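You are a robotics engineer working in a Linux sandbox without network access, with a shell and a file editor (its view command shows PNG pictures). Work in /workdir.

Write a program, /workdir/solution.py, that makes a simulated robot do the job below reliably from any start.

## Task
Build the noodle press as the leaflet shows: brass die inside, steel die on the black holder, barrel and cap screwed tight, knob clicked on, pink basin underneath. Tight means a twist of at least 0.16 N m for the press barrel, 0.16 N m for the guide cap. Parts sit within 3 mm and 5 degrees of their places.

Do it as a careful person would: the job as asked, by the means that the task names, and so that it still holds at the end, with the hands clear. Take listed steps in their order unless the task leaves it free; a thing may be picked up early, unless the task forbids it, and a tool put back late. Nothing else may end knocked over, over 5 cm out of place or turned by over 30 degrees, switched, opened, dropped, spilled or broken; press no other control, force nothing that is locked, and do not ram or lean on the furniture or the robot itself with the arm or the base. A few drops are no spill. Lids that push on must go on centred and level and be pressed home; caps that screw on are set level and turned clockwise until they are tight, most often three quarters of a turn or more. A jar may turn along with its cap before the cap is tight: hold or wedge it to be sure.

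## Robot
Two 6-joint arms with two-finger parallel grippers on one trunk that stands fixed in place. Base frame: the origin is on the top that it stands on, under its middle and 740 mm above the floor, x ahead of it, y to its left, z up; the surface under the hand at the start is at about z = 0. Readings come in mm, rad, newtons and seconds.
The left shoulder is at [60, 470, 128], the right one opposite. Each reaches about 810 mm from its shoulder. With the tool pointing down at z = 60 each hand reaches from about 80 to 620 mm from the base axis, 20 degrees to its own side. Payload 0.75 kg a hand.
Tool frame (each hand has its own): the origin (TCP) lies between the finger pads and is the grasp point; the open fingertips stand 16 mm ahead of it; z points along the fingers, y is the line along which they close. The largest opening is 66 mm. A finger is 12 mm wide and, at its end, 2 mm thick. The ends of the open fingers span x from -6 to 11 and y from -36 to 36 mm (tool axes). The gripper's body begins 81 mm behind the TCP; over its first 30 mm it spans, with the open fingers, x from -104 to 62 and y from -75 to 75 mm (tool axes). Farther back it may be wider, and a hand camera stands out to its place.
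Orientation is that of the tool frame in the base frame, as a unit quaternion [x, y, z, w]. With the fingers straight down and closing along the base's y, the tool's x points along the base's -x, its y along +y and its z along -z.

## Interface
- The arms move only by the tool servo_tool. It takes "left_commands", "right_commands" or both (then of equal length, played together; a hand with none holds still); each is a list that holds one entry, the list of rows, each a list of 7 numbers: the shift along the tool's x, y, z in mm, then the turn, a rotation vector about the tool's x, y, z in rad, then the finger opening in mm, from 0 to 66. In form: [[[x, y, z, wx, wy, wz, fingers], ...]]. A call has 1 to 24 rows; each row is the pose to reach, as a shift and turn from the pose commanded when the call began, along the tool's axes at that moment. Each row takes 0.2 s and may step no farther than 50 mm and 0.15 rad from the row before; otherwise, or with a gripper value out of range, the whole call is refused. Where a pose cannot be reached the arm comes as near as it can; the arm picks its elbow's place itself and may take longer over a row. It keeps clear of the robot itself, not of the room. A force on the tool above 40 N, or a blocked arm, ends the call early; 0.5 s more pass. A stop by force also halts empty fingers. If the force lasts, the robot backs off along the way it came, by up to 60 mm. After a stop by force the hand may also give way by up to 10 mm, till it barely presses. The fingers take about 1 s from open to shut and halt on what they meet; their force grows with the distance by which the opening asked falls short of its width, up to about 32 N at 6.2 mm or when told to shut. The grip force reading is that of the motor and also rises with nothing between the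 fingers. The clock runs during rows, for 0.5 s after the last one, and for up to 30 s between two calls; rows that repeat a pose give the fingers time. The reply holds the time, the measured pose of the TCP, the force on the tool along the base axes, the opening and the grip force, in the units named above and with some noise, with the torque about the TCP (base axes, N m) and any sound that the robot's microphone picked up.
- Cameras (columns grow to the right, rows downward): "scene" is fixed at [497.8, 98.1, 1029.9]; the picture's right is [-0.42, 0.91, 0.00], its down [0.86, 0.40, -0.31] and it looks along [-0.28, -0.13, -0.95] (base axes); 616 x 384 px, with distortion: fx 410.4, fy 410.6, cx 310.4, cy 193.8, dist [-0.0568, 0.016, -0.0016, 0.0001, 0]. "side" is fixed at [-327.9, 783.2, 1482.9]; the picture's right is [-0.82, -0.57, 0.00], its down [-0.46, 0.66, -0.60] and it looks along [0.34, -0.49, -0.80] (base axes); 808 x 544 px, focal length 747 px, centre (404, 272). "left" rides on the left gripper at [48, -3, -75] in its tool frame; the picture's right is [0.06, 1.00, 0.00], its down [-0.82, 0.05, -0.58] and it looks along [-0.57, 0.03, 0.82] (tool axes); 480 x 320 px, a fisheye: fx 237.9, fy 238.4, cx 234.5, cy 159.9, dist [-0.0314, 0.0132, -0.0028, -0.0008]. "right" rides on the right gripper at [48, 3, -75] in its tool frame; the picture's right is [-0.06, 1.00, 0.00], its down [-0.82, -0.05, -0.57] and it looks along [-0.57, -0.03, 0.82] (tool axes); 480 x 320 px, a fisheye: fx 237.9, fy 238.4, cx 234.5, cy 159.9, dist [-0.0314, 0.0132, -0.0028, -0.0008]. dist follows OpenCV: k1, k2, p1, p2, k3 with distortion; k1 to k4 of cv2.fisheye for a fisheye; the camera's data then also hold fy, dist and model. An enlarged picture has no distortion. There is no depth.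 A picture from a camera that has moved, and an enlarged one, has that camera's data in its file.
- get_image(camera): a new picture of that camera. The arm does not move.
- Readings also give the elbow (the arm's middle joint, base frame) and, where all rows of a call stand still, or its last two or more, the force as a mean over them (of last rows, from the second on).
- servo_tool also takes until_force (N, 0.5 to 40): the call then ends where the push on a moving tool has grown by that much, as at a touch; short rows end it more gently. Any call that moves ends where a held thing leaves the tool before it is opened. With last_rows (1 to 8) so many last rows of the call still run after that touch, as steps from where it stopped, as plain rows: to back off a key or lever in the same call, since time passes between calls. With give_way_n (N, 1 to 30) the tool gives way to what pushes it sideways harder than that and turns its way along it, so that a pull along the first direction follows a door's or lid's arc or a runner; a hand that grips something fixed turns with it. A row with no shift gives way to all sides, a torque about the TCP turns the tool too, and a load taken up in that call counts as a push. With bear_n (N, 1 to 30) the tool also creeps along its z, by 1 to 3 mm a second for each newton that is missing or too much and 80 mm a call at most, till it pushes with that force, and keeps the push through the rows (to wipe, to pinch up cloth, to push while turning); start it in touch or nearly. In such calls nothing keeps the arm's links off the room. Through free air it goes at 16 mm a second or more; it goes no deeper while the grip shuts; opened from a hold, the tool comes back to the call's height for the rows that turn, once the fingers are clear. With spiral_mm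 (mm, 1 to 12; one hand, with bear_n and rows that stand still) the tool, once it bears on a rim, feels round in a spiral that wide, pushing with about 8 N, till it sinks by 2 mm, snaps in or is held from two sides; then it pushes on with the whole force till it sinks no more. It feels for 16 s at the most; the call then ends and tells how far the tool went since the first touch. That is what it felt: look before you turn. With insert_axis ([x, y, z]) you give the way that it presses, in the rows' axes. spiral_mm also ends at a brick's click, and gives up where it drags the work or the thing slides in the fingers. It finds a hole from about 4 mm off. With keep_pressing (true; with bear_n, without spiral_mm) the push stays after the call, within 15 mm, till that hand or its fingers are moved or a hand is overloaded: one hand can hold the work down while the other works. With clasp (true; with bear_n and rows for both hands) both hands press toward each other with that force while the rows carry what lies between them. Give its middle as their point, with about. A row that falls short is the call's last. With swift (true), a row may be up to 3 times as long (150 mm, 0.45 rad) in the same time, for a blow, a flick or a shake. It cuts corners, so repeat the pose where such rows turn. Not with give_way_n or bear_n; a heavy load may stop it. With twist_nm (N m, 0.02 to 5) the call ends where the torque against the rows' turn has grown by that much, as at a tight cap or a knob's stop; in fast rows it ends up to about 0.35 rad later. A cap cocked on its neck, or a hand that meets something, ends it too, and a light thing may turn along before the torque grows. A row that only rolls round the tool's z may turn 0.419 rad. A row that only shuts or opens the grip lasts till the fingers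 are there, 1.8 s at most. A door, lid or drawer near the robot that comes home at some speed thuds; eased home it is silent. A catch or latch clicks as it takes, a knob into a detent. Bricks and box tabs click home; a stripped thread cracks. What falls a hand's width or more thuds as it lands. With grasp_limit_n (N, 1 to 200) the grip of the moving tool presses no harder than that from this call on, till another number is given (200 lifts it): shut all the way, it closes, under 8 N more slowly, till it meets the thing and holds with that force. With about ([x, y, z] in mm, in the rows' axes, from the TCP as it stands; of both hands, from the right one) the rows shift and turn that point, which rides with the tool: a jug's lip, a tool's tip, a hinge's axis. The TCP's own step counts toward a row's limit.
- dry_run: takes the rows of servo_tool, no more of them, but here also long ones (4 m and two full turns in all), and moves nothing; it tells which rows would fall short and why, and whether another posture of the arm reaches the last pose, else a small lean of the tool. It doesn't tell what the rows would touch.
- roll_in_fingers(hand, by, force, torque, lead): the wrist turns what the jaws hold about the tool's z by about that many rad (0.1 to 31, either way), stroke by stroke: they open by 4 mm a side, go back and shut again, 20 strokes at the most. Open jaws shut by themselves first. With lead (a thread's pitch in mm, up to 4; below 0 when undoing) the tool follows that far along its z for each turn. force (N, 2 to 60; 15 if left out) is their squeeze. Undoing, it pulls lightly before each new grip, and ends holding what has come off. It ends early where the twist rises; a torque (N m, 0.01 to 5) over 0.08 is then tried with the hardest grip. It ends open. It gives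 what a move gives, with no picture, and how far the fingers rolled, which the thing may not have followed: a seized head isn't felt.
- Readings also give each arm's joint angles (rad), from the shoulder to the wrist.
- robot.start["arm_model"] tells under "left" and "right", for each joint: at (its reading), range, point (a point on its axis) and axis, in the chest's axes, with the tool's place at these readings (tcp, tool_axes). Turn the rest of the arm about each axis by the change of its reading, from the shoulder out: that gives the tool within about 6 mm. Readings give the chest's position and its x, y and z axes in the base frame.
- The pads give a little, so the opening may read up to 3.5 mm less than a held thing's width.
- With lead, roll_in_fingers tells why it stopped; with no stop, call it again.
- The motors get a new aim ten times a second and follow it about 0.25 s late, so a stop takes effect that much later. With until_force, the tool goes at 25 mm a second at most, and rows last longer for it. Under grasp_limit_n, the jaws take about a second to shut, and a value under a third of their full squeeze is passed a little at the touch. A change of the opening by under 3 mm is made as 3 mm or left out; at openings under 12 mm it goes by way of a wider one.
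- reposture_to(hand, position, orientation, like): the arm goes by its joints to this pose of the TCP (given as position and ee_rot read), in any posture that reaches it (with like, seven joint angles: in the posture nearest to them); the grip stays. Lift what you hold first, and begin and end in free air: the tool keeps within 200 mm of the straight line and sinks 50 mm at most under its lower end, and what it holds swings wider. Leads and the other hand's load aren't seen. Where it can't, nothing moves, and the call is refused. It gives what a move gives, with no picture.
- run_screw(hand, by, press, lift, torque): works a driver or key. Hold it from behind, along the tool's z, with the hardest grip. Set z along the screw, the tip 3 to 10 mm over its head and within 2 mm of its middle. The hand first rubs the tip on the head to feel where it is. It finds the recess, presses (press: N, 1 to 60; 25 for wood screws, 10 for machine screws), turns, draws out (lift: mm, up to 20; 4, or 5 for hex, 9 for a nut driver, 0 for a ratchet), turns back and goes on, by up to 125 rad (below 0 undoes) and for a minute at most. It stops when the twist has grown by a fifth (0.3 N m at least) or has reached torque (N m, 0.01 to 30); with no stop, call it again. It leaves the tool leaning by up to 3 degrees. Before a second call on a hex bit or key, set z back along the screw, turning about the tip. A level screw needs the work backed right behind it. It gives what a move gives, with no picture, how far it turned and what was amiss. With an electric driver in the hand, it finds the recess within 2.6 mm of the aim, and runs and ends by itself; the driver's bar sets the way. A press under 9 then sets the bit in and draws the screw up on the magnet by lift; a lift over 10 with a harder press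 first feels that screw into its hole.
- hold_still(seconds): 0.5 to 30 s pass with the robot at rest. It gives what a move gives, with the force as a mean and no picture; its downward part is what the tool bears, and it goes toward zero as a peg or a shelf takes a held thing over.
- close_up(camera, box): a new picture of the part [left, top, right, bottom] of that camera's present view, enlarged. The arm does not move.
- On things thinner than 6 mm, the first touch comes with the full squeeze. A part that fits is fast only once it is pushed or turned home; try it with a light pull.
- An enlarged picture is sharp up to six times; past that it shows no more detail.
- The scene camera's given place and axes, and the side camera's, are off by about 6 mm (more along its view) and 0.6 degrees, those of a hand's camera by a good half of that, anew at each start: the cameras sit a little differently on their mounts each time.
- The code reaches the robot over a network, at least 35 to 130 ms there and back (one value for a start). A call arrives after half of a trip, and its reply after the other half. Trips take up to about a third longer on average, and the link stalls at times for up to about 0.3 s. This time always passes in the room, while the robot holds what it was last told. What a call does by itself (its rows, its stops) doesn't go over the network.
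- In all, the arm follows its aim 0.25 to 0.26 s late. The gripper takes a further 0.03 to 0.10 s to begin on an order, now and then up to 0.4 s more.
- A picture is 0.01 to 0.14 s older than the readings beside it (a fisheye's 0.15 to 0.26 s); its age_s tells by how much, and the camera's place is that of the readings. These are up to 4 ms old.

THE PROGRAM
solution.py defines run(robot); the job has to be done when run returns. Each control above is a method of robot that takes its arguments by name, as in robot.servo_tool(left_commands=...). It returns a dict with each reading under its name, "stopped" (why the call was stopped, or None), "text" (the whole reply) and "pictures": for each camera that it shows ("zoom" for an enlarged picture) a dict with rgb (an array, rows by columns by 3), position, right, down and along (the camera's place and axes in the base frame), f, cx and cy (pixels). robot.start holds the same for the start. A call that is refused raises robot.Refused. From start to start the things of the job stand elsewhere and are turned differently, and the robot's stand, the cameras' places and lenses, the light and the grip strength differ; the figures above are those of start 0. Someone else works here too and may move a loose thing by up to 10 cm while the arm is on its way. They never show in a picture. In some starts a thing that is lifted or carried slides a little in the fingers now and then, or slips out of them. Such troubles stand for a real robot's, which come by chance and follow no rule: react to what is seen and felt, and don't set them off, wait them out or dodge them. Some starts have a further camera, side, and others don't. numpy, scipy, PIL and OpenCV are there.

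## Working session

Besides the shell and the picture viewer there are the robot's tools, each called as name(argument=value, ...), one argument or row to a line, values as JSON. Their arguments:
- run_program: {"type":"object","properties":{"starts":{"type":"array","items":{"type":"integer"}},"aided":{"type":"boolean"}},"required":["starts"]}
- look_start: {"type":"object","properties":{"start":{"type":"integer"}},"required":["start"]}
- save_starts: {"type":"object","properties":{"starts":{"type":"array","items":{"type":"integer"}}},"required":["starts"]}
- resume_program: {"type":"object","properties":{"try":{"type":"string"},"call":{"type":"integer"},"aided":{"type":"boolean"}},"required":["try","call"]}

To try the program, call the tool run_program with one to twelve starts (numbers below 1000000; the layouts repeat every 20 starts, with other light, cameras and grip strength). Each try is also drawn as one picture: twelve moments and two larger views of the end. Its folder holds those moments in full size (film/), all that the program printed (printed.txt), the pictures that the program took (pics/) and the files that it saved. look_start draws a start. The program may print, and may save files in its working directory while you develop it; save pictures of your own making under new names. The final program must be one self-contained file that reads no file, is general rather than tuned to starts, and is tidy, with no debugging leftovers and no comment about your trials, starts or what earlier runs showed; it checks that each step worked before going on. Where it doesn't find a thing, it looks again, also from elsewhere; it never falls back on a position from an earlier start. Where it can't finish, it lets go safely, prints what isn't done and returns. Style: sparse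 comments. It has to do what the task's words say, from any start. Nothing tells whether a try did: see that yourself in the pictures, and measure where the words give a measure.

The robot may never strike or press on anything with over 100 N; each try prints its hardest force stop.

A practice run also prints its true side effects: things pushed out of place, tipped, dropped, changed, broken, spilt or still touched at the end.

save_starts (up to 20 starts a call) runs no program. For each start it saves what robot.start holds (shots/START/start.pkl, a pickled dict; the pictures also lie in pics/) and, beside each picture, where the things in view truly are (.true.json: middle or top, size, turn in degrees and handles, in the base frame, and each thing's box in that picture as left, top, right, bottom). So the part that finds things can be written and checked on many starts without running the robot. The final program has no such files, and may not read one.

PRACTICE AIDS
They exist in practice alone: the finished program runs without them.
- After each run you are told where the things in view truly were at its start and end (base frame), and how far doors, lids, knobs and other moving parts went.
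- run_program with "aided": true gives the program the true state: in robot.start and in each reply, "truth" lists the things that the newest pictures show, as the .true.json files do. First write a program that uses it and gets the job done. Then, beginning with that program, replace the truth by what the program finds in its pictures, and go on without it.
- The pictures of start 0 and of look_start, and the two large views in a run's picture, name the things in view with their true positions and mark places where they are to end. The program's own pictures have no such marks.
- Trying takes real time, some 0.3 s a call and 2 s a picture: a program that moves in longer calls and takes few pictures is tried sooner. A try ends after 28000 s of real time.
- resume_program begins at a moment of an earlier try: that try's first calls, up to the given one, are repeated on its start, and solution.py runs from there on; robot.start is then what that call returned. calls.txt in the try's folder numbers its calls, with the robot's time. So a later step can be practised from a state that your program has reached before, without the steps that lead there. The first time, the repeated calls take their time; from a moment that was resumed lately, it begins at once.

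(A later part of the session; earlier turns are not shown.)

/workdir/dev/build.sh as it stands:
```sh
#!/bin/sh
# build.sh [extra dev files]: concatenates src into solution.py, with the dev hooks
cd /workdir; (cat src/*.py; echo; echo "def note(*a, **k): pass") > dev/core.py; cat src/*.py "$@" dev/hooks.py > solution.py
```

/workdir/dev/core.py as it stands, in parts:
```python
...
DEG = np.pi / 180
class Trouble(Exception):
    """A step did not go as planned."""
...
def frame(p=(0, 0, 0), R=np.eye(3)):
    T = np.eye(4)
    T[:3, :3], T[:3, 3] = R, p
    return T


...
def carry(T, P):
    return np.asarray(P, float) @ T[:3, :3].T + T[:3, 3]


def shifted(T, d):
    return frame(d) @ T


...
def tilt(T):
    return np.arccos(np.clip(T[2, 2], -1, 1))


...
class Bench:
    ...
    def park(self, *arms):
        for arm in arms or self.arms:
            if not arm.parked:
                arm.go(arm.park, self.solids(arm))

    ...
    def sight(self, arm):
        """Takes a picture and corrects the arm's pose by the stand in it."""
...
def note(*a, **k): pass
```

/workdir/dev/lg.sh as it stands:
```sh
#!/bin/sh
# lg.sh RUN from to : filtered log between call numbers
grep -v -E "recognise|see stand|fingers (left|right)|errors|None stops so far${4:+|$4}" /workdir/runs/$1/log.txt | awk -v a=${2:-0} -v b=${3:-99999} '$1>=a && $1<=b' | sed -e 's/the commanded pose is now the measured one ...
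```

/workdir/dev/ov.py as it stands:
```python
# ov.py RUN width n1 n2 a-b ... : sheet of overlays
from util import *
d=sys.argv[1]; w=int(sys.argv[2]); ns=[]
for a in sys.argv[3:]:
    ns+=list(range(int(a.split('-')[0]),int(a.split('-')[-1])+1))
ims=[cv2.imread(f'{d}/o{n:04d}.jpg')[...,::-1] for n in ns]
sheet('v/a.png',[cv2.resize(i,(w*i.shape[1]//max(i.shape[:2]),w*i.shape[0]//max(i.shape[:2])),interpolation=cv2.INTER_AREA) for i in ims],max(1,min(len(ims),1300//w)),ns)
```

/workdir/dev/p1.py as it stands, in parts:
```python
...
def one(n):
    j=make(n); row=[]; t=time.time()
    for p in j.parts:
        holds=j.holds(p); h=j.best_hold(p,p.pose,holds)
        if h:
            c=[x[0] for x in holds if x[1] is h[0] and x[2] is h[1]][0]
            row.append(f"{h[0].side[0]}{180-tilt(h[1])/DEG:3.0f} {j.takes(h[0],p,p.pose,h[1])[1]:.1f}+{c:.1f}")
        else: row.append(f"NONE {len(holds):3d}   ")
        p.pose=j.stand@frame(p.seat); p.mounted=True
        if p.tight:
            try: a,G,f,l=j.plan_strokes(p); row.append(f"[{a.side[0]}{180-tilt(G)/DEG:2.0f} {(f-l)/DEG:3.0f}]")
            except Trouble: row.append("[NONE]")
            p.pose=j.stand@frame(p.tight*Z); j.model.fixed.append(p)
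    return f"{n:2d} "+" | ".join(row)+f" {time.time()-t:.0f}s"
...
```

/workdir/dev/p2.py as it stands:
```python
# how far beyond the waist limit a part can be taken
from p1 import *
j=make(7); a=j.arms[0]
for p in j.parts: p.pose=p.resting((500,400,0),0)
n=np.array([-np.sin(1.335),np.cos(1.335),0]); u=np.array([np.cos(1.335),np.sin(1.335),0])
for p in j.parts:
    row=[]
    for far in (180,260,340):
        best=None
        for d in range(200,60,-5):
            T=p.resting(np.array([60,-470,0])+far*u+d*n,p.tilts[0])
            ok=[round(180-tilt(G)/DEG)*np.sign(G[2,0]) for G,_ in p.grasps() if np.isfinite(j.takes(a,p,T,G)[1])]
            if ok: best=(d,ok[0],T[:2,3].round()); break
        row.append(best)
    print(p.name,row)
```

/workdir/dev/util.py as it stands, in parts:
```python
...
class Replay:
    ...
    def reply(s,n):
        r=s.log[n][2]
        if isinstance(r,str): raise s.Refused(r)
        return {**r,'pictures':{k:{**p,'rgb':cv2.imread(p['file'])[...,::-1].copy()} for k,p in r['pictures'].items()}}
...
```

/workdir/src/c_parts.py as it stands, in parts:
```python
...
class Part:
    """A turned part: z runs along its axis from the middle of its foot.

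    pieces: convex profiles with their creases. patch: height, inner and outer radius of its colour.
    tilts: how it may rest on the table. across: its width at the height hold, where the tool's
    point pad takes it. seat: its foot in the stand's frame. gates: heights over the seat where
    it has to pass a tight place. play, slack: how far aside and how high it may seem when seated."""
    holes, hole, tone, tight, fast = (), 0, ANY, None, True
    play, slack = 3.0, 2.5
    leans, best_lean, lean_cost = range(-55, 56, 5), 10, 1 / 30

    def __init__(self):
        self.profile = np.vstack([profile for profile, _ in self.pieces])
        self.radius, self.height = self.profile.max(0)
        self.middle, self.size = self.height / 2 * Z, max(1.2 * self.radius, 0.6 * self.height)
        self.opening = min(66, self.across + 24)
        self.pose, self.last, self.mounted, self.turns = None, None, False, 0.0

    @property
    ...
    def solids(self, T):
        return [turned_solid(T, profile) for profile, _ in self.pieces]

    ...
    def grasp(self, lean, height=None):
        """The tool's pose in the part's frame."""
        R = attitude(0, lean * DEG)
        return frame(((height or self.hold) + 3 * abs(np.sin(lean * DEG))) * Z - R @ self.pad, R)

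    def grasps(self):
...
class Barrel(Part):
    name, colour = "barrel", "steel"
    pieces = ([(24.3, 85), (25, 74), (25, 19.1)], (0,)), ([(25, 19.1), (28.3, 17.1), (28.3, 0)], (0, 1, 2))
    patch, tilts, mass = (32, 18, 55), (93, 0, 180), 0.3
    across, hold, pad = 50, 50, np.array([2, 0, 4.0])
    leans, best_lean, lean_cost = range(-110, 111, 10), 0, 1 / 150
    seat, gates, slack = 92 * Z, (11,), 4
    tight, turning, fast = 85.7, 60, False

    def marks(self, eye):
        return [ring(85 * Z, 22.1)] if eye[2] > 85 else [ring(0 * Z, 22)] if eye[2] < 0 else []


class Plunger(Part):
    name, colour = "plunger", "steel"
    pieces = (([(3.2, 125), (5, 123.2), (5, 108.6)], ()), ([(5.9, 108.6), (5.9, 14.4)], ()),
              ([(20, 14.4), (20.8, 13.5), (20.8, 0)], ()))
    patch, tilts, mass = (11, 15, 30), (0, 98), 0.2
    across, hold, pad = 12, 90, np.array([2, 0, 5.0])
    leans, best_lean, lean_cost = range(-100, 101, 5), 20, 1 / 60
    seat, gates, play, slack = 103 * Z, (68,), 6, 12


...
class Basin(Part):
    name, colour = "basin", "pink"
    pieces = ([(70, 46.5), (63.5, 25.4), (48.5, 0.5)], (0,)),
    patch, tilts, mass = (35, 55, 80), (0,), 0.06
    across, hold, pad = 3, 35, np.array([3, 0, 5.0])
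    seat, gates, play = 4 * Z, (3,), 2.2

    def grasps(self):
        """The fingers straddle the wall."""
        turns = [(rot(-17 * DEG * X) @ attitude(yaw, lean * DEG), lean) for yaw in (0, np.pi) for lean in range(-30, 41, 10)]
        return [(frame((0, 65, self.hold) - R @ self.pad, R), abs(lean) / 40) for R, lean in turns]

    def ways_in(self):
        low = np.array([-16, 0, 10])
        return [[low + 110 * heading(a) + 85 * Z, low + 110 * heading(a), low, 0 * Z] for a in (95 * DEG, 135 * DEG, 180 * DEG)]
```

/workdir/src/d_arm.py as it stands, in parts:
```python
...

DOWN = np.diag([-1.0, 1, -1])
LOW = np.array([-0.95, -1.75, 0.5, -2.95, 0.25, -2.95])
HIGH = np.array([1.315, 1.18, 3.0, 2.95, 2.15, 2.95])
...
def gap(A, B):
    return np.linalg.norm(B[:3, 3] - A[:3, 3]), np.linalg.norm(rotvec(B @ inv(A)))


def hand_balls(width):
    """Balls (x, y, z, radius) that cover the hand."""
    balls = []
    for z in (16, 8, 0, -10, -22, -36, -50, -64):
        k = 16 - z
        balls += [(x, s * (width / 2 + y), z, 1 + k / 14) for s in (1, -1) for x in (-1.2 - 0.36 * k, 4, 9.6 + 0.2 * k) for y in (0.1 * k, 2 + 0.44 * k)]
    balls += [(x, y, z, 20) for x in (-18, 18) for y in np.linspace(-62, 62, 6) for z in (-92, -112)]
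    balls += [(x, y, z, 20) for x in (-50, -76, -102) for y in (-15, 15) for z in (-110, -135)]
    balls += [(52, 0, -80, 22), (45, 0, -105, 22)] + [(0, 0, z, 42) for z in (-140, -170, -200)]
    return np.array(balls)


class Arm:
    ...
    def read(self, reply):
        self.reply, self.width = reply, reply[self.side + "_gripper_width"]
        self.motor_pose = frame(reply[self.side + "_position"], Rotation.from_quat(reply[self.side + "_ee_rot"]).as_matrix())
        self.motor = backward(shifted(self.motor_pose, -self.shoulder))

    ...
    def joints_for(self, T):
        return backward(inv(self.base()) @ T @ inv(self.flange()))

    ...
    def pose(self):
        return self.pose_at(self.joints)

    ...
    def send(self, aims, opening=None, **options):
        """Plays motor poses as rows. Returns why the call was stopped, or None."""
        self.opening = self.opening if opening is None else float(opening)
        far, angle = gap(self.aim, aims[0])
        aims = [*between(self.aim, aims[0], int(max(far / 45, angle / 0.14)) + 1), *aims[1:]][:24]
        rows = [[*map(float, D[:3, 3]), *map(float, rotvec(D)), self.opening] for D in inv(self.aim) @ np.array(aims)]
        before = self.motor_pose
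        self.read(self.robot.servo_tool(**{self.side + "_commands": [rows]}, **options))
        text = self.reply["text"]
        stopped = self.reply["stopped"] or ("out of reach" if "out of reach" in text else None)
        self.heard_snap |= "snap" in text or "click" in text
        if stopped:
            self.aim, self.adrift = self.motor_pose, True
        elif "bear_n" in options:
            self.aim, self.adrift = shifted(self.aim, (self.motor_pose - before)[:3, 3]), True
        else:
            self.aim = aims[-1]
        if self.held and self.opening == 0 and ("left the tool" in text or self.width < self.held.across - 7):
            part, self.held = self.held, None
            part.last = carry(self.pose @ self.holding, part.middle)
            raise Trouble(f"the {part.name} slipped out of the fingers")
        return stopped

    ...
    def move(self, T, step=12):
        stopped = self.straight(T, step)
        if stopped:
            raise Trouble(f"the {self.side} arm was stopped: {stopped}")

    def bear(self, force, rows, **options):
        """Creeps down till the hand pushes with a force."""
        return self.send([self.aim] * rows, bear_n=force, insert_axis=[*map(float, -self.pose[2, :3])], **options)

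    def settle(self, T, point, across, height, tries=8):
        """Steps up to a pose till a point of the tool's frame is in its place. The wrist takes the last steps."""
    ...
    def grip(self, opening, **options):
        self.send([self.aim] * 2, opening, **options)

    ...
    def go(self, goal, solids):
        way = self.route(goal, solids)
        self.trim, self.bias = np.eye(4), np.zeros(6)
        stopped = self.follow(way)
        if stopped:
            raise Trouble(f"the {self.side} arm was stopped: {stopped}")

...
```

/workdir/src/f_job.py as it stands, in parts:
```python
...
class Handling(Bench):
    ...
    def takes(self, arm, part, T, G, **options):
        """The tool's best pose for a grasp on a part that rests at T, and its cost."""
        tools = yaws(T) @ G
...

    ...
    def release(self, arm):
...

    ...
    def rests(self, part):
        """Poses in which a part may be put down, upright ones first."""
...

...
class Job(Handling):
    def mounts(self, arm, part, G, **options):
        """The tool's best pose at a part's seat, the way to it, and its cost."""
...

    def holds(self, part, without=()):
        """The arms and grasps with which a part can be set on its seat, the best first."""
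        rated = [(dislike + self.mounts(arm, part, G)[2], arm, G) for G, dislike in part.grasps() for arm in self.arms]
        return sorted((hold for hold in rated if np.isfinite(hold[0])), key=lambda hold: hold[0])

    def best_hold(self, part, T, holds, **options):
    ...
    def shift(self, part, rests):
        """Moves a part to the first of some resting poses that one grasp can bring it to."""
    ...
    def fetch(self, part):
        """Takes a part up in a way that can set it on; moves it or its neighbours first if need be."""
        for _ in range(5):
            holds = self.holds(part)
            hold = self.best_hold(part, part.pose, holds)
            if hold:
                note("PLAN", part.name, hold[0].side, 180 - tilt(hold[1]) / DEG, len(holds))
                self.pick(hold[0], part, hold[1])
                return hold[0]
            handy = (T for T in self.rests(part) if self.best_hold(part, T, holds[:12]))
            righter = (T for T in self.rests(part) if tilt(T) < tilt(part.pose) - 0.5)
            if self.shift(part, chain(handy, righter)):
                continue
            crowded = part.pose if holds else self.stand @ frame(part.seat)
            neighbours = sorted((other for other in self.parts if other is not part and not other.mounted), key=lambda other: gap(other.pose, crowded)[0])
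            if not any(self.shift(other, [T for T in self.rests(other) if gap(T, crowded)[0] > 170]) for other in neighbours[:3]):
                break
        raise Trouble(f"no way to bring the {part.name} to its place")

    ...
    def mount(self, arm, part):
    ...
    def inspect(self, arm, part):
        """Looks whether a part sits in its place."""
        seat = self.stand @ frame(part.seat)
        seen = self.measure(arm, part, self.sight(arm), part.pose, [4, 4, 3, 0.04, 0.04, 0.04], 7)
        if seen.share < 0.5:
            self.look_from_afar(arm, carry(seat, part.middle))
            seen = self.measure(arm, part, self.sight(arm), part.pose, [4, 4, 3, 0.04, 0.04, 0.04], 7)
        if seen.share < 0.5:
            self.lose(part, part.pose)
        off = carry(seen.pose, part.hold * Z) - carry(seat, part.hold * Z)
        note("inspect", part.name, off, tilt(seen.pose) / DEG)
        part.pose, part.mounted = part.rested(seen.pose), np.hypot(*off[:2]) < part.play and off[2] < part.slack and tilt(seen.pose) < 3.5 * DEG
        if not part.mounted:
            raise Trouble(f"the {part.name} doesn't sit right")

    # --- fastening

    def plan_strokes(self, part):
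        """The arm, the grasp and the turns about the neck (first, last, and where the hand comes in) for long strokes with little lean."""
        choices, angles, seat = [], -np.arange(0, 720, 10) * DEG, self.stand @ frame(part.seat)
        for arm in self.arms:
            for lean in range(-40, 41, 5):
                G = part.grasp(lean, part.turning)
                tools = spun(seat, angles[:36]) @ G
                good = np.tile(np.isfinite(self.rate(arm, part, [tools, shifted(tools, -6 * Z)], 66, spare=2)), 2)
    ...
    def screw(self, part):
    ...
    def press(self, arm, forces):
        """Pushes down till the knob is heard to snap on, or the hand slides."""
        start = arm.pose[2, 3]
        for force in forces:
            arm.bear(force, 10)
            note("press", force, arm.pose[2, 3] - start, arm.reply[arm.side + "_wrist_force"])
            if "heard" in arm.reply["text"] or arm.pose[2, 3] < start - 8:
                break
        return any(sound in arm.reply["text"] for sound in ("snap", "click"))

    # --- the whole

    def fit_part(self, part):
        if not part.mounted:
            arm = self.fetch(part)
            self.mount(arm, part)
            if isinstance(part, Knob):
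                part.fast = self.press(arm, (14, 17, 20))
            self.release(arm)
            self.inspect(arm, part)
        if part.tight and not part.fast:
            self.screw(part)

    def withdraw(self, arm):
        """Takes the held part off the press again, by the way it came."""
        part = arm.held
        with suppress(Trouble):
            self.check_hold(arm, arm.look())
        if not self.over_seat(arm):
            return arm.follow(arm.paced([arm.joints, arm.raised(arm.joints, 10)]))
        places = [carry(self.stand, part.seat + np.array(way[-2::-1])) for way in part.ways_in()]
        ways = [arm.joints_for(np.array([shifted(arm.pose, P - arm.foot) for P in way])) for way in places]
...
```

```bash
cd /workdir && python - <<'E'
def sub(p,*pairs):
    s=open(p).read()
    for a,b in pairs:
        assert s.count(a)==1,(p,a,s.count(a))
        s=s.replace(a,b)
    open(p,'w').write(s)
sub('src/c_parts.py',
('''    leans, best_lean, lean_cost = range(-55, 56, 5), 10, 1 / 30
''','''    leans, best_lean, steepest, lean_cost = range(-60, 61, 5), 10, 45, 1 / 30
'''),
('''        return frame(((height or self.hold) + 3 * abs(np.sin(lean * DEG))) * Z - R @ self.pad, R)
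''','''        return frame(((height or self.hold) + 3 * abs(np.sin(lean * DEG)) + 2.5 * (abs(lean) > self.steepest)) * Z - R @ self.pad, R)
'''),
('''    leans, best_lean, lean_cost = range(-110, 111, 10), 0, 1 / 150
''','''    leans, best_lean, steepest, lean_cost = range(-110, 111, 10), 0, 110, 1 / 150
'''),
('''    leans, best_lean, lean_cost = range(-100, 101, 5), 20, 1 / 60
''','''    leans, best_lean, steepest, lean_cost = range(-100, 101, 5), 20, 100, 1 / 60
'''),
('''    pad takes it. seat''' if False else '''    holes, hole, tone, tight, fast''','''    holes, hole, tone, tight, fast'''),
('''    seat, gates, play = 4 * Z, (3,), 2.2
''','''    seat, gates, play, steepest = 4 * Z, (3,), 2.2, 45
'''),
)
sub('src/c_parts.py',('''    seat, gates, play, steepest = 4 * Z, (3,), 2.2, 45
''','''    seat, gates, play = 4 * Z, (3,), 2.2
'''))
sub('src/d_arm.py',
('[(52, 0, -80, 22), (45, 0, -105, 22)]','[(52, 0, -79, 18), (45, 0, -105, 22)]'),
('''        self.read(self.robot.servo_tool(**{self.side + "_commands": [rows]}, **options))
''','''        try:
            self.read(self.robot.servo_tool(**{self.side + "_commands": [rows]}, **options))
        except self.robot.Refused as refusal:
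            raise Trouble(f"a move was refused: {refusal}") from refusal
'''))
sub('src/f_job.py',
('''        rated = [(dislike + self.mounts(arm, part, G)[2], arm, G) for G, dislike in part.grasps() for arm in self.arms]
''','''        rated = [(dislike + self.mounts(arm, part, G)[2], arm, G) for G, dislike in part.grasps() for arm in self.arms
                 if np.pi - tilt(G) < (part.steepest + 1) * DEG]
'''),
('''    def holds(self, part, without=()):''','''    def holds(self, part):'''),
('''            neighbours = sorted((other for other in self.parts if other is not part and not other.mounted), key=lambda other: gap(other.pose, crowded)[0])
            if not any(self.shift(other, [T for T in self.rests(other) if gap(T, crowded)[0] > 170]) for other in neighbours[:3]):
''','''            others = [other for other in self.parts if other is not part and not other.mounted and gap(other.pose, crowded)[0] < 220]
            if not any(self.shift(other, [T for T in self.rests(other) if gap(T, crowded)[0] > 230])
                       for other in sorted(others, key=lambda other: gap(other.pose, crowded)[0])):
'''),
('''        start = arm.pose[2, 3]
        for force in forces:
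            arm.bear(force, 10)
            note("press", force, arm.pose[2, 3] - start, arm.reply[arm.side + "_wrist_force"])
            if "heard" in arm.reply["text"] or arm.pose[2, 3] < start - 8:
                break
        return any(sound in arm.reply["text"] for sound in ("snap", "click"))
''','''        start = arm.pose[2, 3]
        for force in forces:
            if not arm.heard_snap and arm.pose[2, 3] > start - 8:
                arm.bear(force, 10)
                note("press", force, arm.pose[2, 3] - start, arm.reply[arm.side + "_wrist_force"])
        return arm.heard_snap

    def push_home(self, part):
        """Presses the knob on with the tips of the shut fingers."""
        grasps = [(abs(lean) / 20, arm, part.grasp(lean, part.height + 13)) for lean in range(-40, 41, 5) for arm in self.arms]
        hold = self.best_hold(part, part.pose, sorted(grasps, key=lambda hold: hold[0]))
        if not hold:
            raise Trouble(f"no way to press the {part.name}")
        arm, tool = hold[0], self.takes(hold[0], part, part.pose, hold[1])[0]
        tool = shifted(tool, (part.pose[:3, 3] - carry(tool, TIP)) * [1, 1, 0])
        self.park(self.other(arm))
        arm.opening, arm.heard_snap = 0, False
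        arm.go(arm.joints_for(shifted(tool, 25 * Z)), self.solids(arm))
        self.sight(arm)
        arm.settle(tool, TIP, 1.5, 2.5, 4)
        arm.bear(5, 8)
        part.fast = self.press(arm, (18, 23, 28))
        arm.move(shifted(tool, 15 * Z))
        arm.grip(66)
        self.inspect(arm, part)
        part.fast |= part.pose[2, 3] < part.seat[2] + 0.7
        if not part.fast:
            raise Trouble(f"the {part.name} doesn't click on")
'''),
('''        if not part.mounted:
            arm = self.fetch(part)
            self.mount(arm, part)
            if isinstance(part, Knob):
                part.fast = self.press(arm, (14, 17, 20))
            self.release(arm)
            self.inspect(arm, part)
        if part.tight and not part.fast:
            self.screw(part)
''','''        if not part.mounted:
            arm = self.fetch(part)
            arm.heard_snap = False
            self.mount(arm, part)
            if isinstance(part, Knob):
                part.mounted = part.fast = self.press(arm, (15, 18, 21))
            self.release(arm)
            if not part.done:
                self.inspect(arm, part)
        if not part.fast:
            self.screw(part) if part.tight else self.push_home(part)
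'''))
sub('src/d_arm.py',('DOWN = np.diag([-1.0, 1, -1])\n','DOWN, TIP = np.diag([-1.0, 1, -1]), np.array([4, 0, 16.0])\n'))
s=open('dev/p1.py').read().replace("a,G,f,l=j.plan_strokes(p)","a,G,f,l,_=j.plan_strokes(p)"); open('dev/p1.py','w').write(s)
E
cat > dev/ed.py <<'E'
def sub(p,*pairs):
    s=open('/workdir/src/'+p).read()
    for a,b in pairs:
        assert s.count(a)==1,(p,a,s.count(a))
        s=s.replace(a,b)
    open('/workdir/src/'+p,'w').write(s)
E
sh dev/build.sh; python dev/p2.py | sed 's/np.float64//g; s/array//g'; python dev/p1.py
```

```text
basin [(165, (-43.0), ([ -58., -256.])), (165, (-43.0), ([ -40., -179.])), (160, (-43.0), ([ -16., -102.]))]
steel die [(165, (-55.0), ([ -58., -256.])), (165, (-55.0), ([ -40., -179.])), (165, (-55.0), ([ -21., -101.]))]
brass die [(165, (-55.0), ([ -58., -256.])), (165, (-55.0), ([ -40., -179.])), (165, (-55.0), ([ -21., -101.]))]
barrel [(165, (40.0), ([-101., -256.])), (165, (40.0), ([ -82., -179.])), (150, (40.0), ([ -49., -104.]))]
plunger [(195, (-80.0), ([ -88., -249.])), (195, (-80.0), ([ -69., -172.])), (195, (-85.0), ([-50., -94.]))]
cap [(165, (-55.0), ([ -58., -256.])), (160, (-55.0), ([ -35., -180.])), (160, (-55.0), ([ -16., -102.]))]
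knob [(170, (-60.0), ([ -63., -255.])), (170, (-60.0), ([ -45., -177.])), (170, (-60.0), ([ -26., -100.]))]
 0 l 17 0.1+1.4 | r 10 0.0+0.1 | r 25 1.1+0.6 | l 80 0.1+0.8 | [l 0 240] | r 45 0.9+0.6 | r 35 0.1+2.1 | [l 0 240] | r 35 0.3+0.7 6s
 1 l 20 0.1+2.0 | r 45 2.3+2.0 | r 30 1.4+1.5 | l 80 0.2+0.8 | [l10 130] | r 65 0.5+1.7 | r 20 0.2+2.5 | [l10 130] | r 20 0.1+1.2 5s
 2 l 17 0.1+1.4 | r 10 0.1+0.1 | r 10 0.0+0.5 | l 80 0.1+0.8 | [l 0 240] | r 25 0.0+0.3 | r 15 0.1+1.7 | [l 0 240] | r 20 0.2+0.4 6s
 3 l 17 0.1+1.4 | r 10 0.1+0.1 | r 10 0.0+0.0 | l 60 0.3+0.7 | [l10 170] | r 30 0.0+0.2 | r 30 0.3+2.0 | [l10 120] | r 30 0.3+0.3 5s
 4 l 20 0.1+1.9 | r 10 0.0+0.1 | r 40 0.3+1.2 | l 70 0.3+0.8 | [l 0 240] | r 25 0.2+0.2 | r 20 0.1+1.6 | [l 0 240] | r 20 0.2+0.3 6s
 5 l 34 0.2+2.1 | r 25 0.6+0.7 | r 10 0.0+1.4 | l 80 0.0+0.8 | [l 0 240] | r 25 0.0+0.6 | r  5 0.1+1.4 | [l 0 240] | r 20 0.3+0.6 6s
 6 l 17 0.1+1.4 | r 10 0.0+0.1 | r 10 0.2+0.0 | l 50 0.3+0.6 | [l10 160] | r 45 0.4+0.4 | r 30 0.0+2.0 | [l15 130] | r 30 0.3+0.3 6s
 7 l 20 0.1+1.8 | r 10 0.0+0.2 | r 10 0.0+0.8 | l 50 0.4+0.6 | [l 0 240] | r 20 0.0+0.6 | NONE  37    | [l 0 240] | r 20 0.0+0.6 6s
 8 l 17 0.1+1.4 | r 10 0.0+0.1 | r 10 0.0+0.0 | l 80 0.0+0.9 | [l10 160] | r 30 0.0+0.2 | r 25 0.1+1.9 | [l15 130] | r 30 0.0+0.3 5s
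 9 l 17 0.1+1.4 | r 10 0.1+0.1 | r 10 0.0+0.0 | l 80 0.3+0.9 | [r 0 240] | r 20 0.0+0.0 | r  5 0.1+1.1 | [r 0 240] | r 45 0.9+0.9 6s
10 l 17 0.1+1.6 | r  5 0.4+0.7 | r 10 0.0+1.0 | l 80 0.2+0.8 | [l 0 240] | r 25 0.0+0.9 | r 35 0.0+2.3 | [l 0 240] | r 20 0.2+1.0 6s
11 l 17 0.1+1.4 | r 25 1.3+0.6 | r 10 0.1+0.5 | l 90 0.3+2.1 | [l 0 240] | r 35 0.2+0.4 | r 30 0.2+2.1 | [l 0 240] | r 35 0.3+0.7 6s
12 l 17 0.1+1.4 | r  5 0.0+0.2 | r 10 0.2+0.2 | l 50 0.4+0.6 | [l 0 240] | r 25 0.0+0.2 | r 25 0.0+1.8 | [l 0 240] | r 25 0.2+0.3 5s
13 l 17 0.1+1.4 | r 10 0.2+0.1 | r 15 0.1+0.6 | l 80 0.1+0.8 | [l 0 240] | l 40 0.4+0.4 | r 35 0.2+2.2 | [l 0 240] | r 35 0.3+0.8 6s
14 l 17 0.1+1.4 | r 10 0.0+0.1 | r 25 0.3+0.7 | l 60 0.0+1.7 | [l 0 240] | r 40 0.3+0.5 | r 30 0.0+2.2 | [l 0 240] | r 35 0.3+0.7 6s
15 l 17 0.1+1.4 | r 10 0.0+0.1 | r 10 0.0+0.0 | l 90 0.0+2.1 | [l10 160] | r 25 0.1+0.2 | r 25 0.2+1.8 | [l15 130] | r 25 0.2+0.2 6s
16 l 17 0.1+1.4 | r 20 0.6+0.4 | r 10 0.0+0.5 | l 50 0.3+0.6 | [l 0 240] | r 20 0.1+0.3 | r 15 0.1+1.7 | [l 0 240] | r 20 0.2+0.3 6s
17 l 17 0.1+1.4 | r 10 0.0+0.1 | r 15 0.0+0.5 | l 80 0.2+0.8 | [l 0 240] | r 35 0.2+0.5 | r 35 0.1+2.1 | [l 0 240] | r 35 0.3+0.7 5s
18 l 20 0.1+2.0 | r 40 1.4+2.3 | r 35 0.9+1.6 | l 80 0.1+0.8 | [l10 130] | r 25 0.0+1.1 | r 20 0.0+2.5 | [l10 130] | r 40 0.4+1.3 5s
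19 l 17 0.1+1.4 | r 10 0.0+0.1 | r 10 0.0+0.2 | l 90 0.3+1.5 | [l 0 240] | r 25 0.0+0.2 | r 20 0.1+1.6 | [l 0 240] | r 20 0.2+0.3 6s
```

run_program(
  starts=[47,50,52,54,61,78,63,69],
  aided=true,
)

```text
start 47: the program ran to its end; ended at 533 s after 402 calls; force stops 0; side effects: none; picture: runs/035_start47/film.png
truly, at the start (base frame, mm): noodle basin middle [124.0, 254.0, 24.0], turned -155.0 degrees; fine die middle [266.0, -282.0, 8.0], turned -153.0 degrees; coarse die middle [281.0, -207.0, 8.0], turned -124.0 degrees; press plunger middle [244.0, -424.0, 63.0], turned 75.0 degrees; press barrel middle [297.0, 237.0, 27.0], turned 83.0 degrees; guide cap middle [-27.0, -192.0, 11.0], turned -117.0 degrees; wooden knob middle [458.0, -292.0, 18.0], turned 67.0 degrees; leaflet middle [483.0, 33.0, 133.0], turned -91.0 degrees
truly, at the end (base frame, mm): noodle basin middle [217.0, 10.0, 28.0], turned -142.0 degrees; fine die middle [217.0, 11.0, 96.0], turned -60.0 degrees; coarse die middle [252.0, -98.0, 21.0], turned -47.0 degrees; press plunger middle [216.0, 11.0, 166.0], turned -167.0 degrees; press barrel middle [217.0, 10.0, 128.0], turned 10.0 degrees; guide cap middle [-27.0, -192.0, 11.0], turned -117.0 degrees; wooden knob middle [458.0, -292.0, 18.0], turned 67.0 degrees
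117 the basin doesn't sit right
158 the steel die is not where it should be
201 the brass die slipped out of the fingers
393 no way to bring the cap to its place
395 no way to bring the cap to its place
396 no way to bring the cap to its place
397 no way to bring the cap to its place
398 no way to bring the cap to its place
399 no way to bring the cap to its place
400 no way to bring the cap to its place
401 no way to bring the cap to its place
Stopped: no way to bring the cap to its place
Not done: cap, knob

start 50: the program ran to its end; ended at 209 s after 169 calls; force stops 0; side effects: none; picture: runs/035_start50/film.png
truly, at the start (base frame, mm): noodle basin middle [103.0, 213.0, 24.0], turned -13.0 degrees; fine die middle [254.0, -162.0, 8.0], turned -7.0 degrees; coarse die middle [362.0, -215.0, 8.0], turned -155.0 degrees; press plunger middle [329.0, -297.0, 63.0], turned 49.0 degrees; press barrel middle [302.0, 331.0, 27.0], turned -160.0 degrees; guide cap middle [173.0, -222.0, 11.0], turned 142.0 degrees; wooden knob middle [227.0, -350.0, 18.0], turned 125.0 degrees; leaflet middle [481.0, 60.0, 133.0], turned -90.0 degrees
truly, at the end (base frame, mm): noodle basin middle [204.0, 77.0, 28.0], turned 11.0 degrees; fine die middle [312.0, 5.0, 12.0], turned 102.0 degrees; coarse die middle [252.0, -48.0, 21.0], turned -149.0 degrees; press plunger middle [329.0, -297.0, 63.0], turned 49.0 degrees; press barrel middle [302.0, 331.0, 27.0], turned -160.0 degrees; guide cap middle [173.0, -222.0, 11.0], turned 142.0 degrees; wooden knob middle [227.0, -350.0, 18.0], turned 125.0 degrees
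158 the brass die slipped out of the fingers
161 no way to bring the brass die to its place
162 no way to bring the brass die to its place
163 no way to bring the brass die to its place
164 no way to bring the brass die to its place
165 no way to bring the brass die to its place
166 no way to bring the brass die to its place
167 no way to bring the brass die to its place
Stopped: no way to bring the brass die to its place
Not done: brass die, barrel, plunger, cap, knob

start 52: the program ran to its end; ended at 1362 s after 1065 calls; force stops 0; side effects: none; picture: runs/035_start52/film.png
truly, at the start (base frame, mm): noodle basin middle [153.0, 157.0, 24.0], turned -6.0 degrees; fine die middle [236.0, -210.0, 8.0], turned -85.0 degrees; coarse die middle [229.0, -345.0, 8.0], turned 179.0 degrees; press plunger middle [383.0, -193.0, 63.0], turned -115.0 degrees; press barrel middle [378.0, 204.0, 27.0], turned 43.0 degrees; guide cap middle [402.0, -370.0, 11.0], turned 2.0 degrees; wooden knob middle [166.0, -208.0, 18.0], turned -165.0 degrees; leaflet middle [565.0, 8.0, 133.0], turned -91.0 degrees
truly, at the end (base frame, mm): noodle basin middle [318.0, 10.0, 28.0], turned 19.0 degrees; fine die middle [317.0, 10.0, 96.0], turned -10.0 degrees; coarse die middle [353.0, -98.0, 21.0], turned -120.0 degrees; press plunger middle [278.0, -285.0, 14.0], turned 74.0 degrees; press barrel middle [317.0, 10.0, 128.0], turned 40.0 degrees; guide cap middle [402.0, -370.0, 11.0], turned 2.0 degrees; wooden knob middle [241.0, 264.0, 18.0], turned 155.0 degrees
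301 the plunger slipped out of the fingers
400 the plunger is not where it should be
509 not found: plunger
614 the plunger is not where it should be
726 not found: plunger
841 not found: plunger
945 the plunger is not where it should be
1064 no way to bring the plunger to its place
Stopped: no way to bring the plunger to its place
Not done: plunger, cap, knob

start 54: the program ran to its end; ended at 1185 s after 976 calls; force stops 0; side effects: none; picture: runs/035_start54/film.png
truly, at the start (base frame, mm): noodle basin middle [227.0, 203.0, 24.0], turned 167.0 degrees; fine die middle [169.0, -135.0, 8.0], turned -157.0 degrees; coarse die middle [242.0, -331.0, 8.0], turned -80.0 degrees; press plunger middle [73.0, -218.0, 63.0], turned -85.0 degrees; press barrel middle [350.0, 347.0, 27.0], turned -22.0 degrees; guide cap middle [327.0, -220.0, 11.0], turned 21.0 degrees; wooden knob middle [355.0, -352.0, 18.0], turned 176.0 degrees; leaflet middle [561.0, 1.0, 133.0], turned -87.0 degrees
truly, at the end (base frame, mm): noodle basin middle [318.0, 60.0, 28.0], turned 171.0 degrees; coarse die middle [353.0, -48.0, 21.0], turned -30.0 degrees; press plunger middle [73.0, -218.0, 63.0], turned -85.0 degrees; press barrel middle [317.0, 60.0, 134.0], turned 150.0 degrees; guide cap middle [327.0, -220.0, 11.0], turned 21.0 degrees; wooden knob middle [355.0, -352.0, 18.0], turned 176.0 degrees
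172 the barrel is not where it should be
209 the barrel doesn't sit right
236 the barrel slipped out of the fingers
384 not found: barrel
533 not found: barrel
683 not found: barrel
832 not found: barrel
976 not found: barrel
Stopped: not found: barrel
Not done: barrel, plunger, cap, knob

start 61: the program ran to its end; ended at 708 s after 500 calls; force stops 0; side effects: none; picture: runs/035_start61/film.png
truly, at the start (base frame, mm): noodle basin middle [68.0, 272.0, 24.0], turned -120.0 degrees; fine die middle [98.0, -94.0, 8.0], turned 2.0 degrees; coarse die middle [17.0, -91.0, 8.0], turned 76.0 degrees; press plunger middle [0.0, -189.0, 63.0], turned -154.0 degrees; press barrel middle [255.0, 270.0, 27.0], turned -169.0 degrees; guide cap middle [349.0, -258.0, 11.0], turned -105.0 degrees; wooden knob middle [227.0, -138.0, 18.0], turned 18.0 degrees; leaflet middle [431.0, 60.0, 133.0], turned -90.0 degrees
truly, at the end (base frame, mm): noodle basin middle [167.0, 60.0, 28.0], turned -87.0 degrees; fine die middle [167.0, 59.0, 96.0], turned 50.0 degrees; coarse die middle [202.0, -47.0, 21.0], turned 60.0 degrees; press plunger middle [168.0, 61.0, 166.0], turned -164.0 degrees; press barrel middle [167.0, 60.0, 128.0], turned 42.0 degrees; guide cap middle [167.0, 60.0, 168.0], turned -75.0 degrees; wooden knob middle [168.0, 61.0, 230.0], turned 47.0 degrees
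The press is built.

start 78: the program ran to its end; ended at 1224 s after 1002 calls; force stops 0; side effects: np plunger is still touched; picture: runs/035_start78/film.png
truly, at the start (base frame, mm): noodle basin middle [44.0, 263.0, 24.0], turned 27.0 degrees; fine die middle [114.0, -103.0, 8.0], turned -86.0 degrees; coarse die middle [27.0, -122.0, 8.0], turned -170.0 degrees; press plunger middle [275.0, -178.0, 63.0], turned 42.0 degrees; press barrel middle [256.0, 228.0, 27.0], turned 105.0 degrees; guide cap middle [228.0, -371.0, 11.0], turned -125.0 degrees; wooden knob middle [50.0, -252.0, 18.0], turned 44.0 degrees; leaflet middle [432.0, 110.0, 133.0], turned -90.0 degrees
truly, at the end (base frame, mm): noodle basin middle [167.0, 61.0, 28.0], turned 58.0 degrees; fine die middle [167.0, 60.0, 96.0], turned -50.0 degrees; coarse die middle [202.0, -48.0, 21.0], turned 129.0 degrees; press plunger middle [285.0, -461.0, 260.0], turned -55.0 degrees; press barrel middle [167.0, 60.0, 128.0], turned 49.0 degrees; guide cap middle [228.0, -371.0, 11.0], turned -125.0 degrees; wooden knob middle [50.0, -252.0, 18.0], turned 44.0 degrees; leaflet middle [432.0, 110.0, 133.0], turned -90.0 degrees
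347 the plunger is caught on its way down
427 the plunger is caught on its way down
516 the plunger is caught on its way down
651 the plunger is caught on its way down
762 the plunger is caught on its way down
851 the plunger is caught on its way down
933 the plunger is caught on its way down
1001 the plunger is caught on its way down
Stopped: the plunger is caught on its way down
Not done: plunger, cap, knob

start 63: the program ran to its end; ended at 818 s after 615 calls; force stops 0; side effects: none; picture: runs/035_start63/film.png
truly, at the start (base frame, mm): noodle basin middle [257.0, 274.0, 24.0], turned -112.0 degrees; fine die middle [447.0, -363.0, 8.0], turned -8.0 degrees; coarse die middle [202.0, -220.0, 8.0], turned 125.0 degrees; press plunger middle [529.0, -301.0, 63.0], turned -102.0 degrees; press barrel middle [532.0, 310.0, 27.0], turned 44.0 degrees; guide cap middle [451.0, -181.0, 11.0], turned -101.0 degrees; wooden knob middle [286.0, -318.0, 18.0], turned -149.0 degrees; leaflet middle [613.0, 20.0, 133.0], turned -89.0 degrees
truly, at the end (base frame, mm): noodle basin middle [367.0, 9.0, 28.0], turned -129.0 degrees; fine die middle [367.0, 10.0, 96.0], turned 49.0 degrees; coarse die middle [402.0, -97.0, 21.0], turned 120.0 degrees; press plunger middle [367.0, 9.0, 166.0], turned -73.0 degrees; press barrel middle [367.0, 10.0, 128.0], turned 40.0 degrees; guide cap middle [367.0, 10.0, 168.0], turned -101.0 degrees; wooden knob middle [367.0, 9.0, 230.0], turned -172.0 degrees
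208 the barrel is not seen in the fingers
399 the plunger is caught on its way down
The press is built.

start 69: the program ran to its end; ended at 690 s after 467 calls; force stops 0; side effects: none; picture: runs/035_start69/film.png
truly, at the start (base frame, mm): noodle basin middle [205.0, 264.0, 24.0], turned -132.0 degrees; fine die middle [314.0, -407.0, 8.0], turned 92.0 degrees; coarse die middle [290.0, -319.0, 8.0], turned 160.0 degrees; press plunger middle [356.0, -263.0, 63.0], turned 83.0 degrees; press barrel middle [390.0, 123.0, 27.0], turned -86.0 degrees; guide cap middle [406.0, -388.0, 11.0], turned -45.0 degrees; wooden knob middle [14.0, -226.0, 18.0], turned -167.0 degrees; leaflet middle [584.0, 1.0, 133.0], turned -90.0 degrees
truly, at the end (base frame, mm): noodle basin middle [317.0, -39.0, 28.0], turned -138.0 degrees; fine die middle [318.0, -40.0, 96.0], turned 160.0 degrees; coarse die middle [352.0, -148.0, 21.0], turned -99.0 degrees; press plunger middle [317.0, -41.0, 166.0], turned 123.0 degrees; press barrel middle [317.0, -40.0, 128.0], turned 48.0 degrees; guide cap middle [317.0, -40.0, 168.0], turned 5.0 degrees; wooden knob middle [317.0, -41.0, 230.0], turned 94.0 degrees
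296 the plunger slipped out of the fingers
The press is built.
```

```bash
cd /workdir && n=$(grep "DONE barrel" runs/035_start78/log.txt | cut -d' ' -f1); W=130 dev/lg.sh 035_start78 $n 350 | head -90
```

```text
270 measure barrel 0.70 [ 0.68 -0.29  3.06] [ 0.48  0.35 -0.  ] #119
270 screwed True 3.00 3.06 0.59
270 DONE barrel
271 TRUTH {'name': 'press barrel', 'centre': [167.0, 60.0, 128.0], 'yaw': 49.0, 'tilt': 0, 'foot_top_z': [86.0, 171.0]}
271 PLAN plunger right 25.00 71
276 measure plunger 0.76 [-1.22 -0.96  5.32] [ 0.12  0.89 -0.  ] #120
279 measure plunger 0.75 [0.26 0.31 0.15] [-0.43  0.67  0.  ] #121
281 measure plunger 0.75 [-0.42 -0.7  -1.4 ] [-0.08  0.36 -0.  ] #122
282 gripped 10.60 32.80 [-0.04  1.32  0.26]
284 measure plunger 0.71 [-0.36 -0.53  0.44] [0.57 0.44 0.01] #123
286 sight 0.75 [-0.31  1.15 -0.11] [-0.2   0.24  0.02] #124
286 measure plunger 0.74 [-0.59  0.71 -0.39] [-0.3 -0.7 -0. ] #125
289 sight 0.81 [-1.88  2.49 -1.88] [-0.61 -0.24 -0.08] #126
289 measure plunger 0.75 [-0.35  0.65 -0.89] [-0.02 -0.07 -0.  ] #127
289 off [ 0.98 -1.24  1.82] 0.59
291 sight 0.79 [-1.59  0.65 -2.23] [-0.47 -0.09 -0.06] #128
291 measure plunger 0.72 [-0.06  0.09 -0.09] [-0.01 -0.    0.  ] #129
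291 off [ 0.97 -0.07  3.25] 0.86
293 sight 0.74 [ 1.16  0.91 -0.31] [-0.31  0.11 -0.04] #130
294 measure plunger 0.80 [ 0.33 -1.19  1.9 ] [-0.78 -0.15 -0.01] #131
294 GATE 68 False [ 1.52 -0.91 72.91] 1.34 [0.8, -0.7, 6.0]
295 sight 0.63 [-0.23 -0.92 -1.14] [-0.09  0.17  0.01] #132
295 measure plunger 0.74 [-0.07  0.29  1.33] [-1.05 -0.63 -0.03] #133
295 off [ 1.85 -0.4   0.94] 1.46
298 sight 0.65 [-1.63  1.   -0.59] [-0.07 -0.09  0.03] #134
298 measure plunger 0.74 [ 0.14  0.03 -0.83] [ 0.35 -0.03 -0.  ] #135
298 off [1.57 0.96 0.44] 0.61
301 sight 0.65 [ 0.82 -0.17 -0.48] [-0.07  0.15  0.  ] #136
301 measure plunger 0.77 [-0.    0.84  0.98] [-1.56 -0.21  0.01] #137
301 off [-1.14  0.07  1.77] 0.98
303 sight 0.65 [ 0.27  0.37 -0.72] [-0.01  0.12  0.03] #138
303 measure plunger 0.76 [-0.12 -0.47 -1.02] [ 1.22 -0.04  0.  ] #139
303 off [-0.91  0.91 -0.37] 1.46
310 sight 0.81 [-1.22  1.47 -0.89] [-0.11 -0.12 -0.03] #140
310 measure plunger 0.73 [ 0.02  0.15 -2.32] [-0.51 -0.42 -0.02] #141
310 GATE 68 False [ 1.23  1.15 70.75] 1.70 [-3.2, -9.9, 0.7]
311 sight 0.85 [-0.28  1.15 -0.55] [-0.09 -0.07 -0.04] #142
311 measure plunger 0.71 [-0.1   0.28 -0.03] [-0.08 -0.21 -0.01] #143
311 off [ 1.31  1.09 -2.17] 1.72
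313 sight 0.85 [-1.22  1.92 -1.14] [-0.15 -0.29 -0.03] #144
313 measure plunger 0.71 [-0.01  0.02  0.48] [-0.27 -0.2   0.  ] #145
313 off [ 1.01 -0.84  1.  ] 0.35
316 sight 0.89 [-1.19  0.91 -1.91] [-0.07 -0.15  0.01] #146
316 measure plunger 0.69 [ 0.02 -0.01  0.32] [-0.17 -0.11 -0.  ] #147
316 off [ 0.83 -0.27  2.47] 0.33
318 sight 0.00 [0. 0. 0.] [0. 0. 0.] #148
318 measure plunger 0.71 [-0.38  0.38  0.23] [-1.12 -0.15 -0.02] #149
318 GATE 68 False [ 0.74  1.39 72.97] 1.15 [-2.0, -8.3, 2.2]
319 sight 0.66 [-0.46  1.21 -1.65] [-0.1  -0.19 -0.04] #150
319 measure plunger 0.71 [-0.06  0.11 -0.02] [-0.12 -0.07 -0.  ] #151
319 off [0.71 1.42 0.08] 1.10
321 sight 0.00 [-0.64  1.4  -1.49] [-0.12 -0.18 -0.05] #152
321 measure plunger 0.74 [ 1.01 -1.61 -0.73] [1.96 1.18 0.01] #153
321 off [ 0.07  1.09 -0.54] 2.39
323 sight 0.83 [-0.29  1.23 -1.17] [-0.12 -0.21 -0.01] #154
323 measure plunger 0.71 [-0.46  0.62  1.37] [-1.5  -0.99 -0.  ] #155
323 off [ 1.25 -1.87  1.24] 1.84
327 sight 0.00 [0. 0. 0.] [0. 0. 0.] #156
327 measure plunger 0.69 [-0.39  0.76 -0.96] [0.11 0.01 0.  ] #157
327 off [-0.43  1.41  1.46] 0.39
332 sight 0.68 [-0.25  1.19 -1.41] [-0.11 -0.21 -0.07] #158
332 measure plunger 0.72 [-0.03 -0.19  0.47] [-1.07 -0.2  -0.01] #159
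332 GATE 68 False [ 0.98  0.81 73.5 ] 1.19 [-0.7, -6.3, 5.7]
333 sight 0.69 [-0.44  1.35 -1.25] [-0.12 -0.22 -0.06] #160
333 measure plunger 0.73 [ 0.1  -0.2   0.58] [-0.24 -0.14 -0.  ] #161
333 off [1.27 0.15 0.96] 1.06
342 sight 0.00 [0. 0. 0.] [0. 0. 0.] #162
342 measure plunger 0.69 [-0.3   0.72 -1.13] [ 0.06 -0.32 -0.  ] #163
342 off [-0.03  0.1   0.29] 0.47
344 sight 0.00 [0. 0. 0.] [0. 0. 0.] #164
345 measure plunger 0.76 [ 0.42 -1.47  1.74] [-1.5  -0.12 -0.01] #165
345 GATE 68 False [ 0.96 -0.82 74.53] 0.78 [-2.8, -11.4, 2.2]
345 TROUBLE the plunger is caught on its way down
346 TRUTH {'name': 'press plunger', 'centre': [165.0, 64.0, 232.0], 'yaw': 109.0, 'tilt': 4, 'foot_top_z': [169.0, 296.0]}
347 measure plunger 0.74 [-0.08  0.46 -0.25] [0.03 0.02 0.  ] #166
```

```bash
cd /workdir && python dev/ov.py runs/035_start78 400 119 126 127 130 131 140 141 148 149
```

```text
(no output)
```

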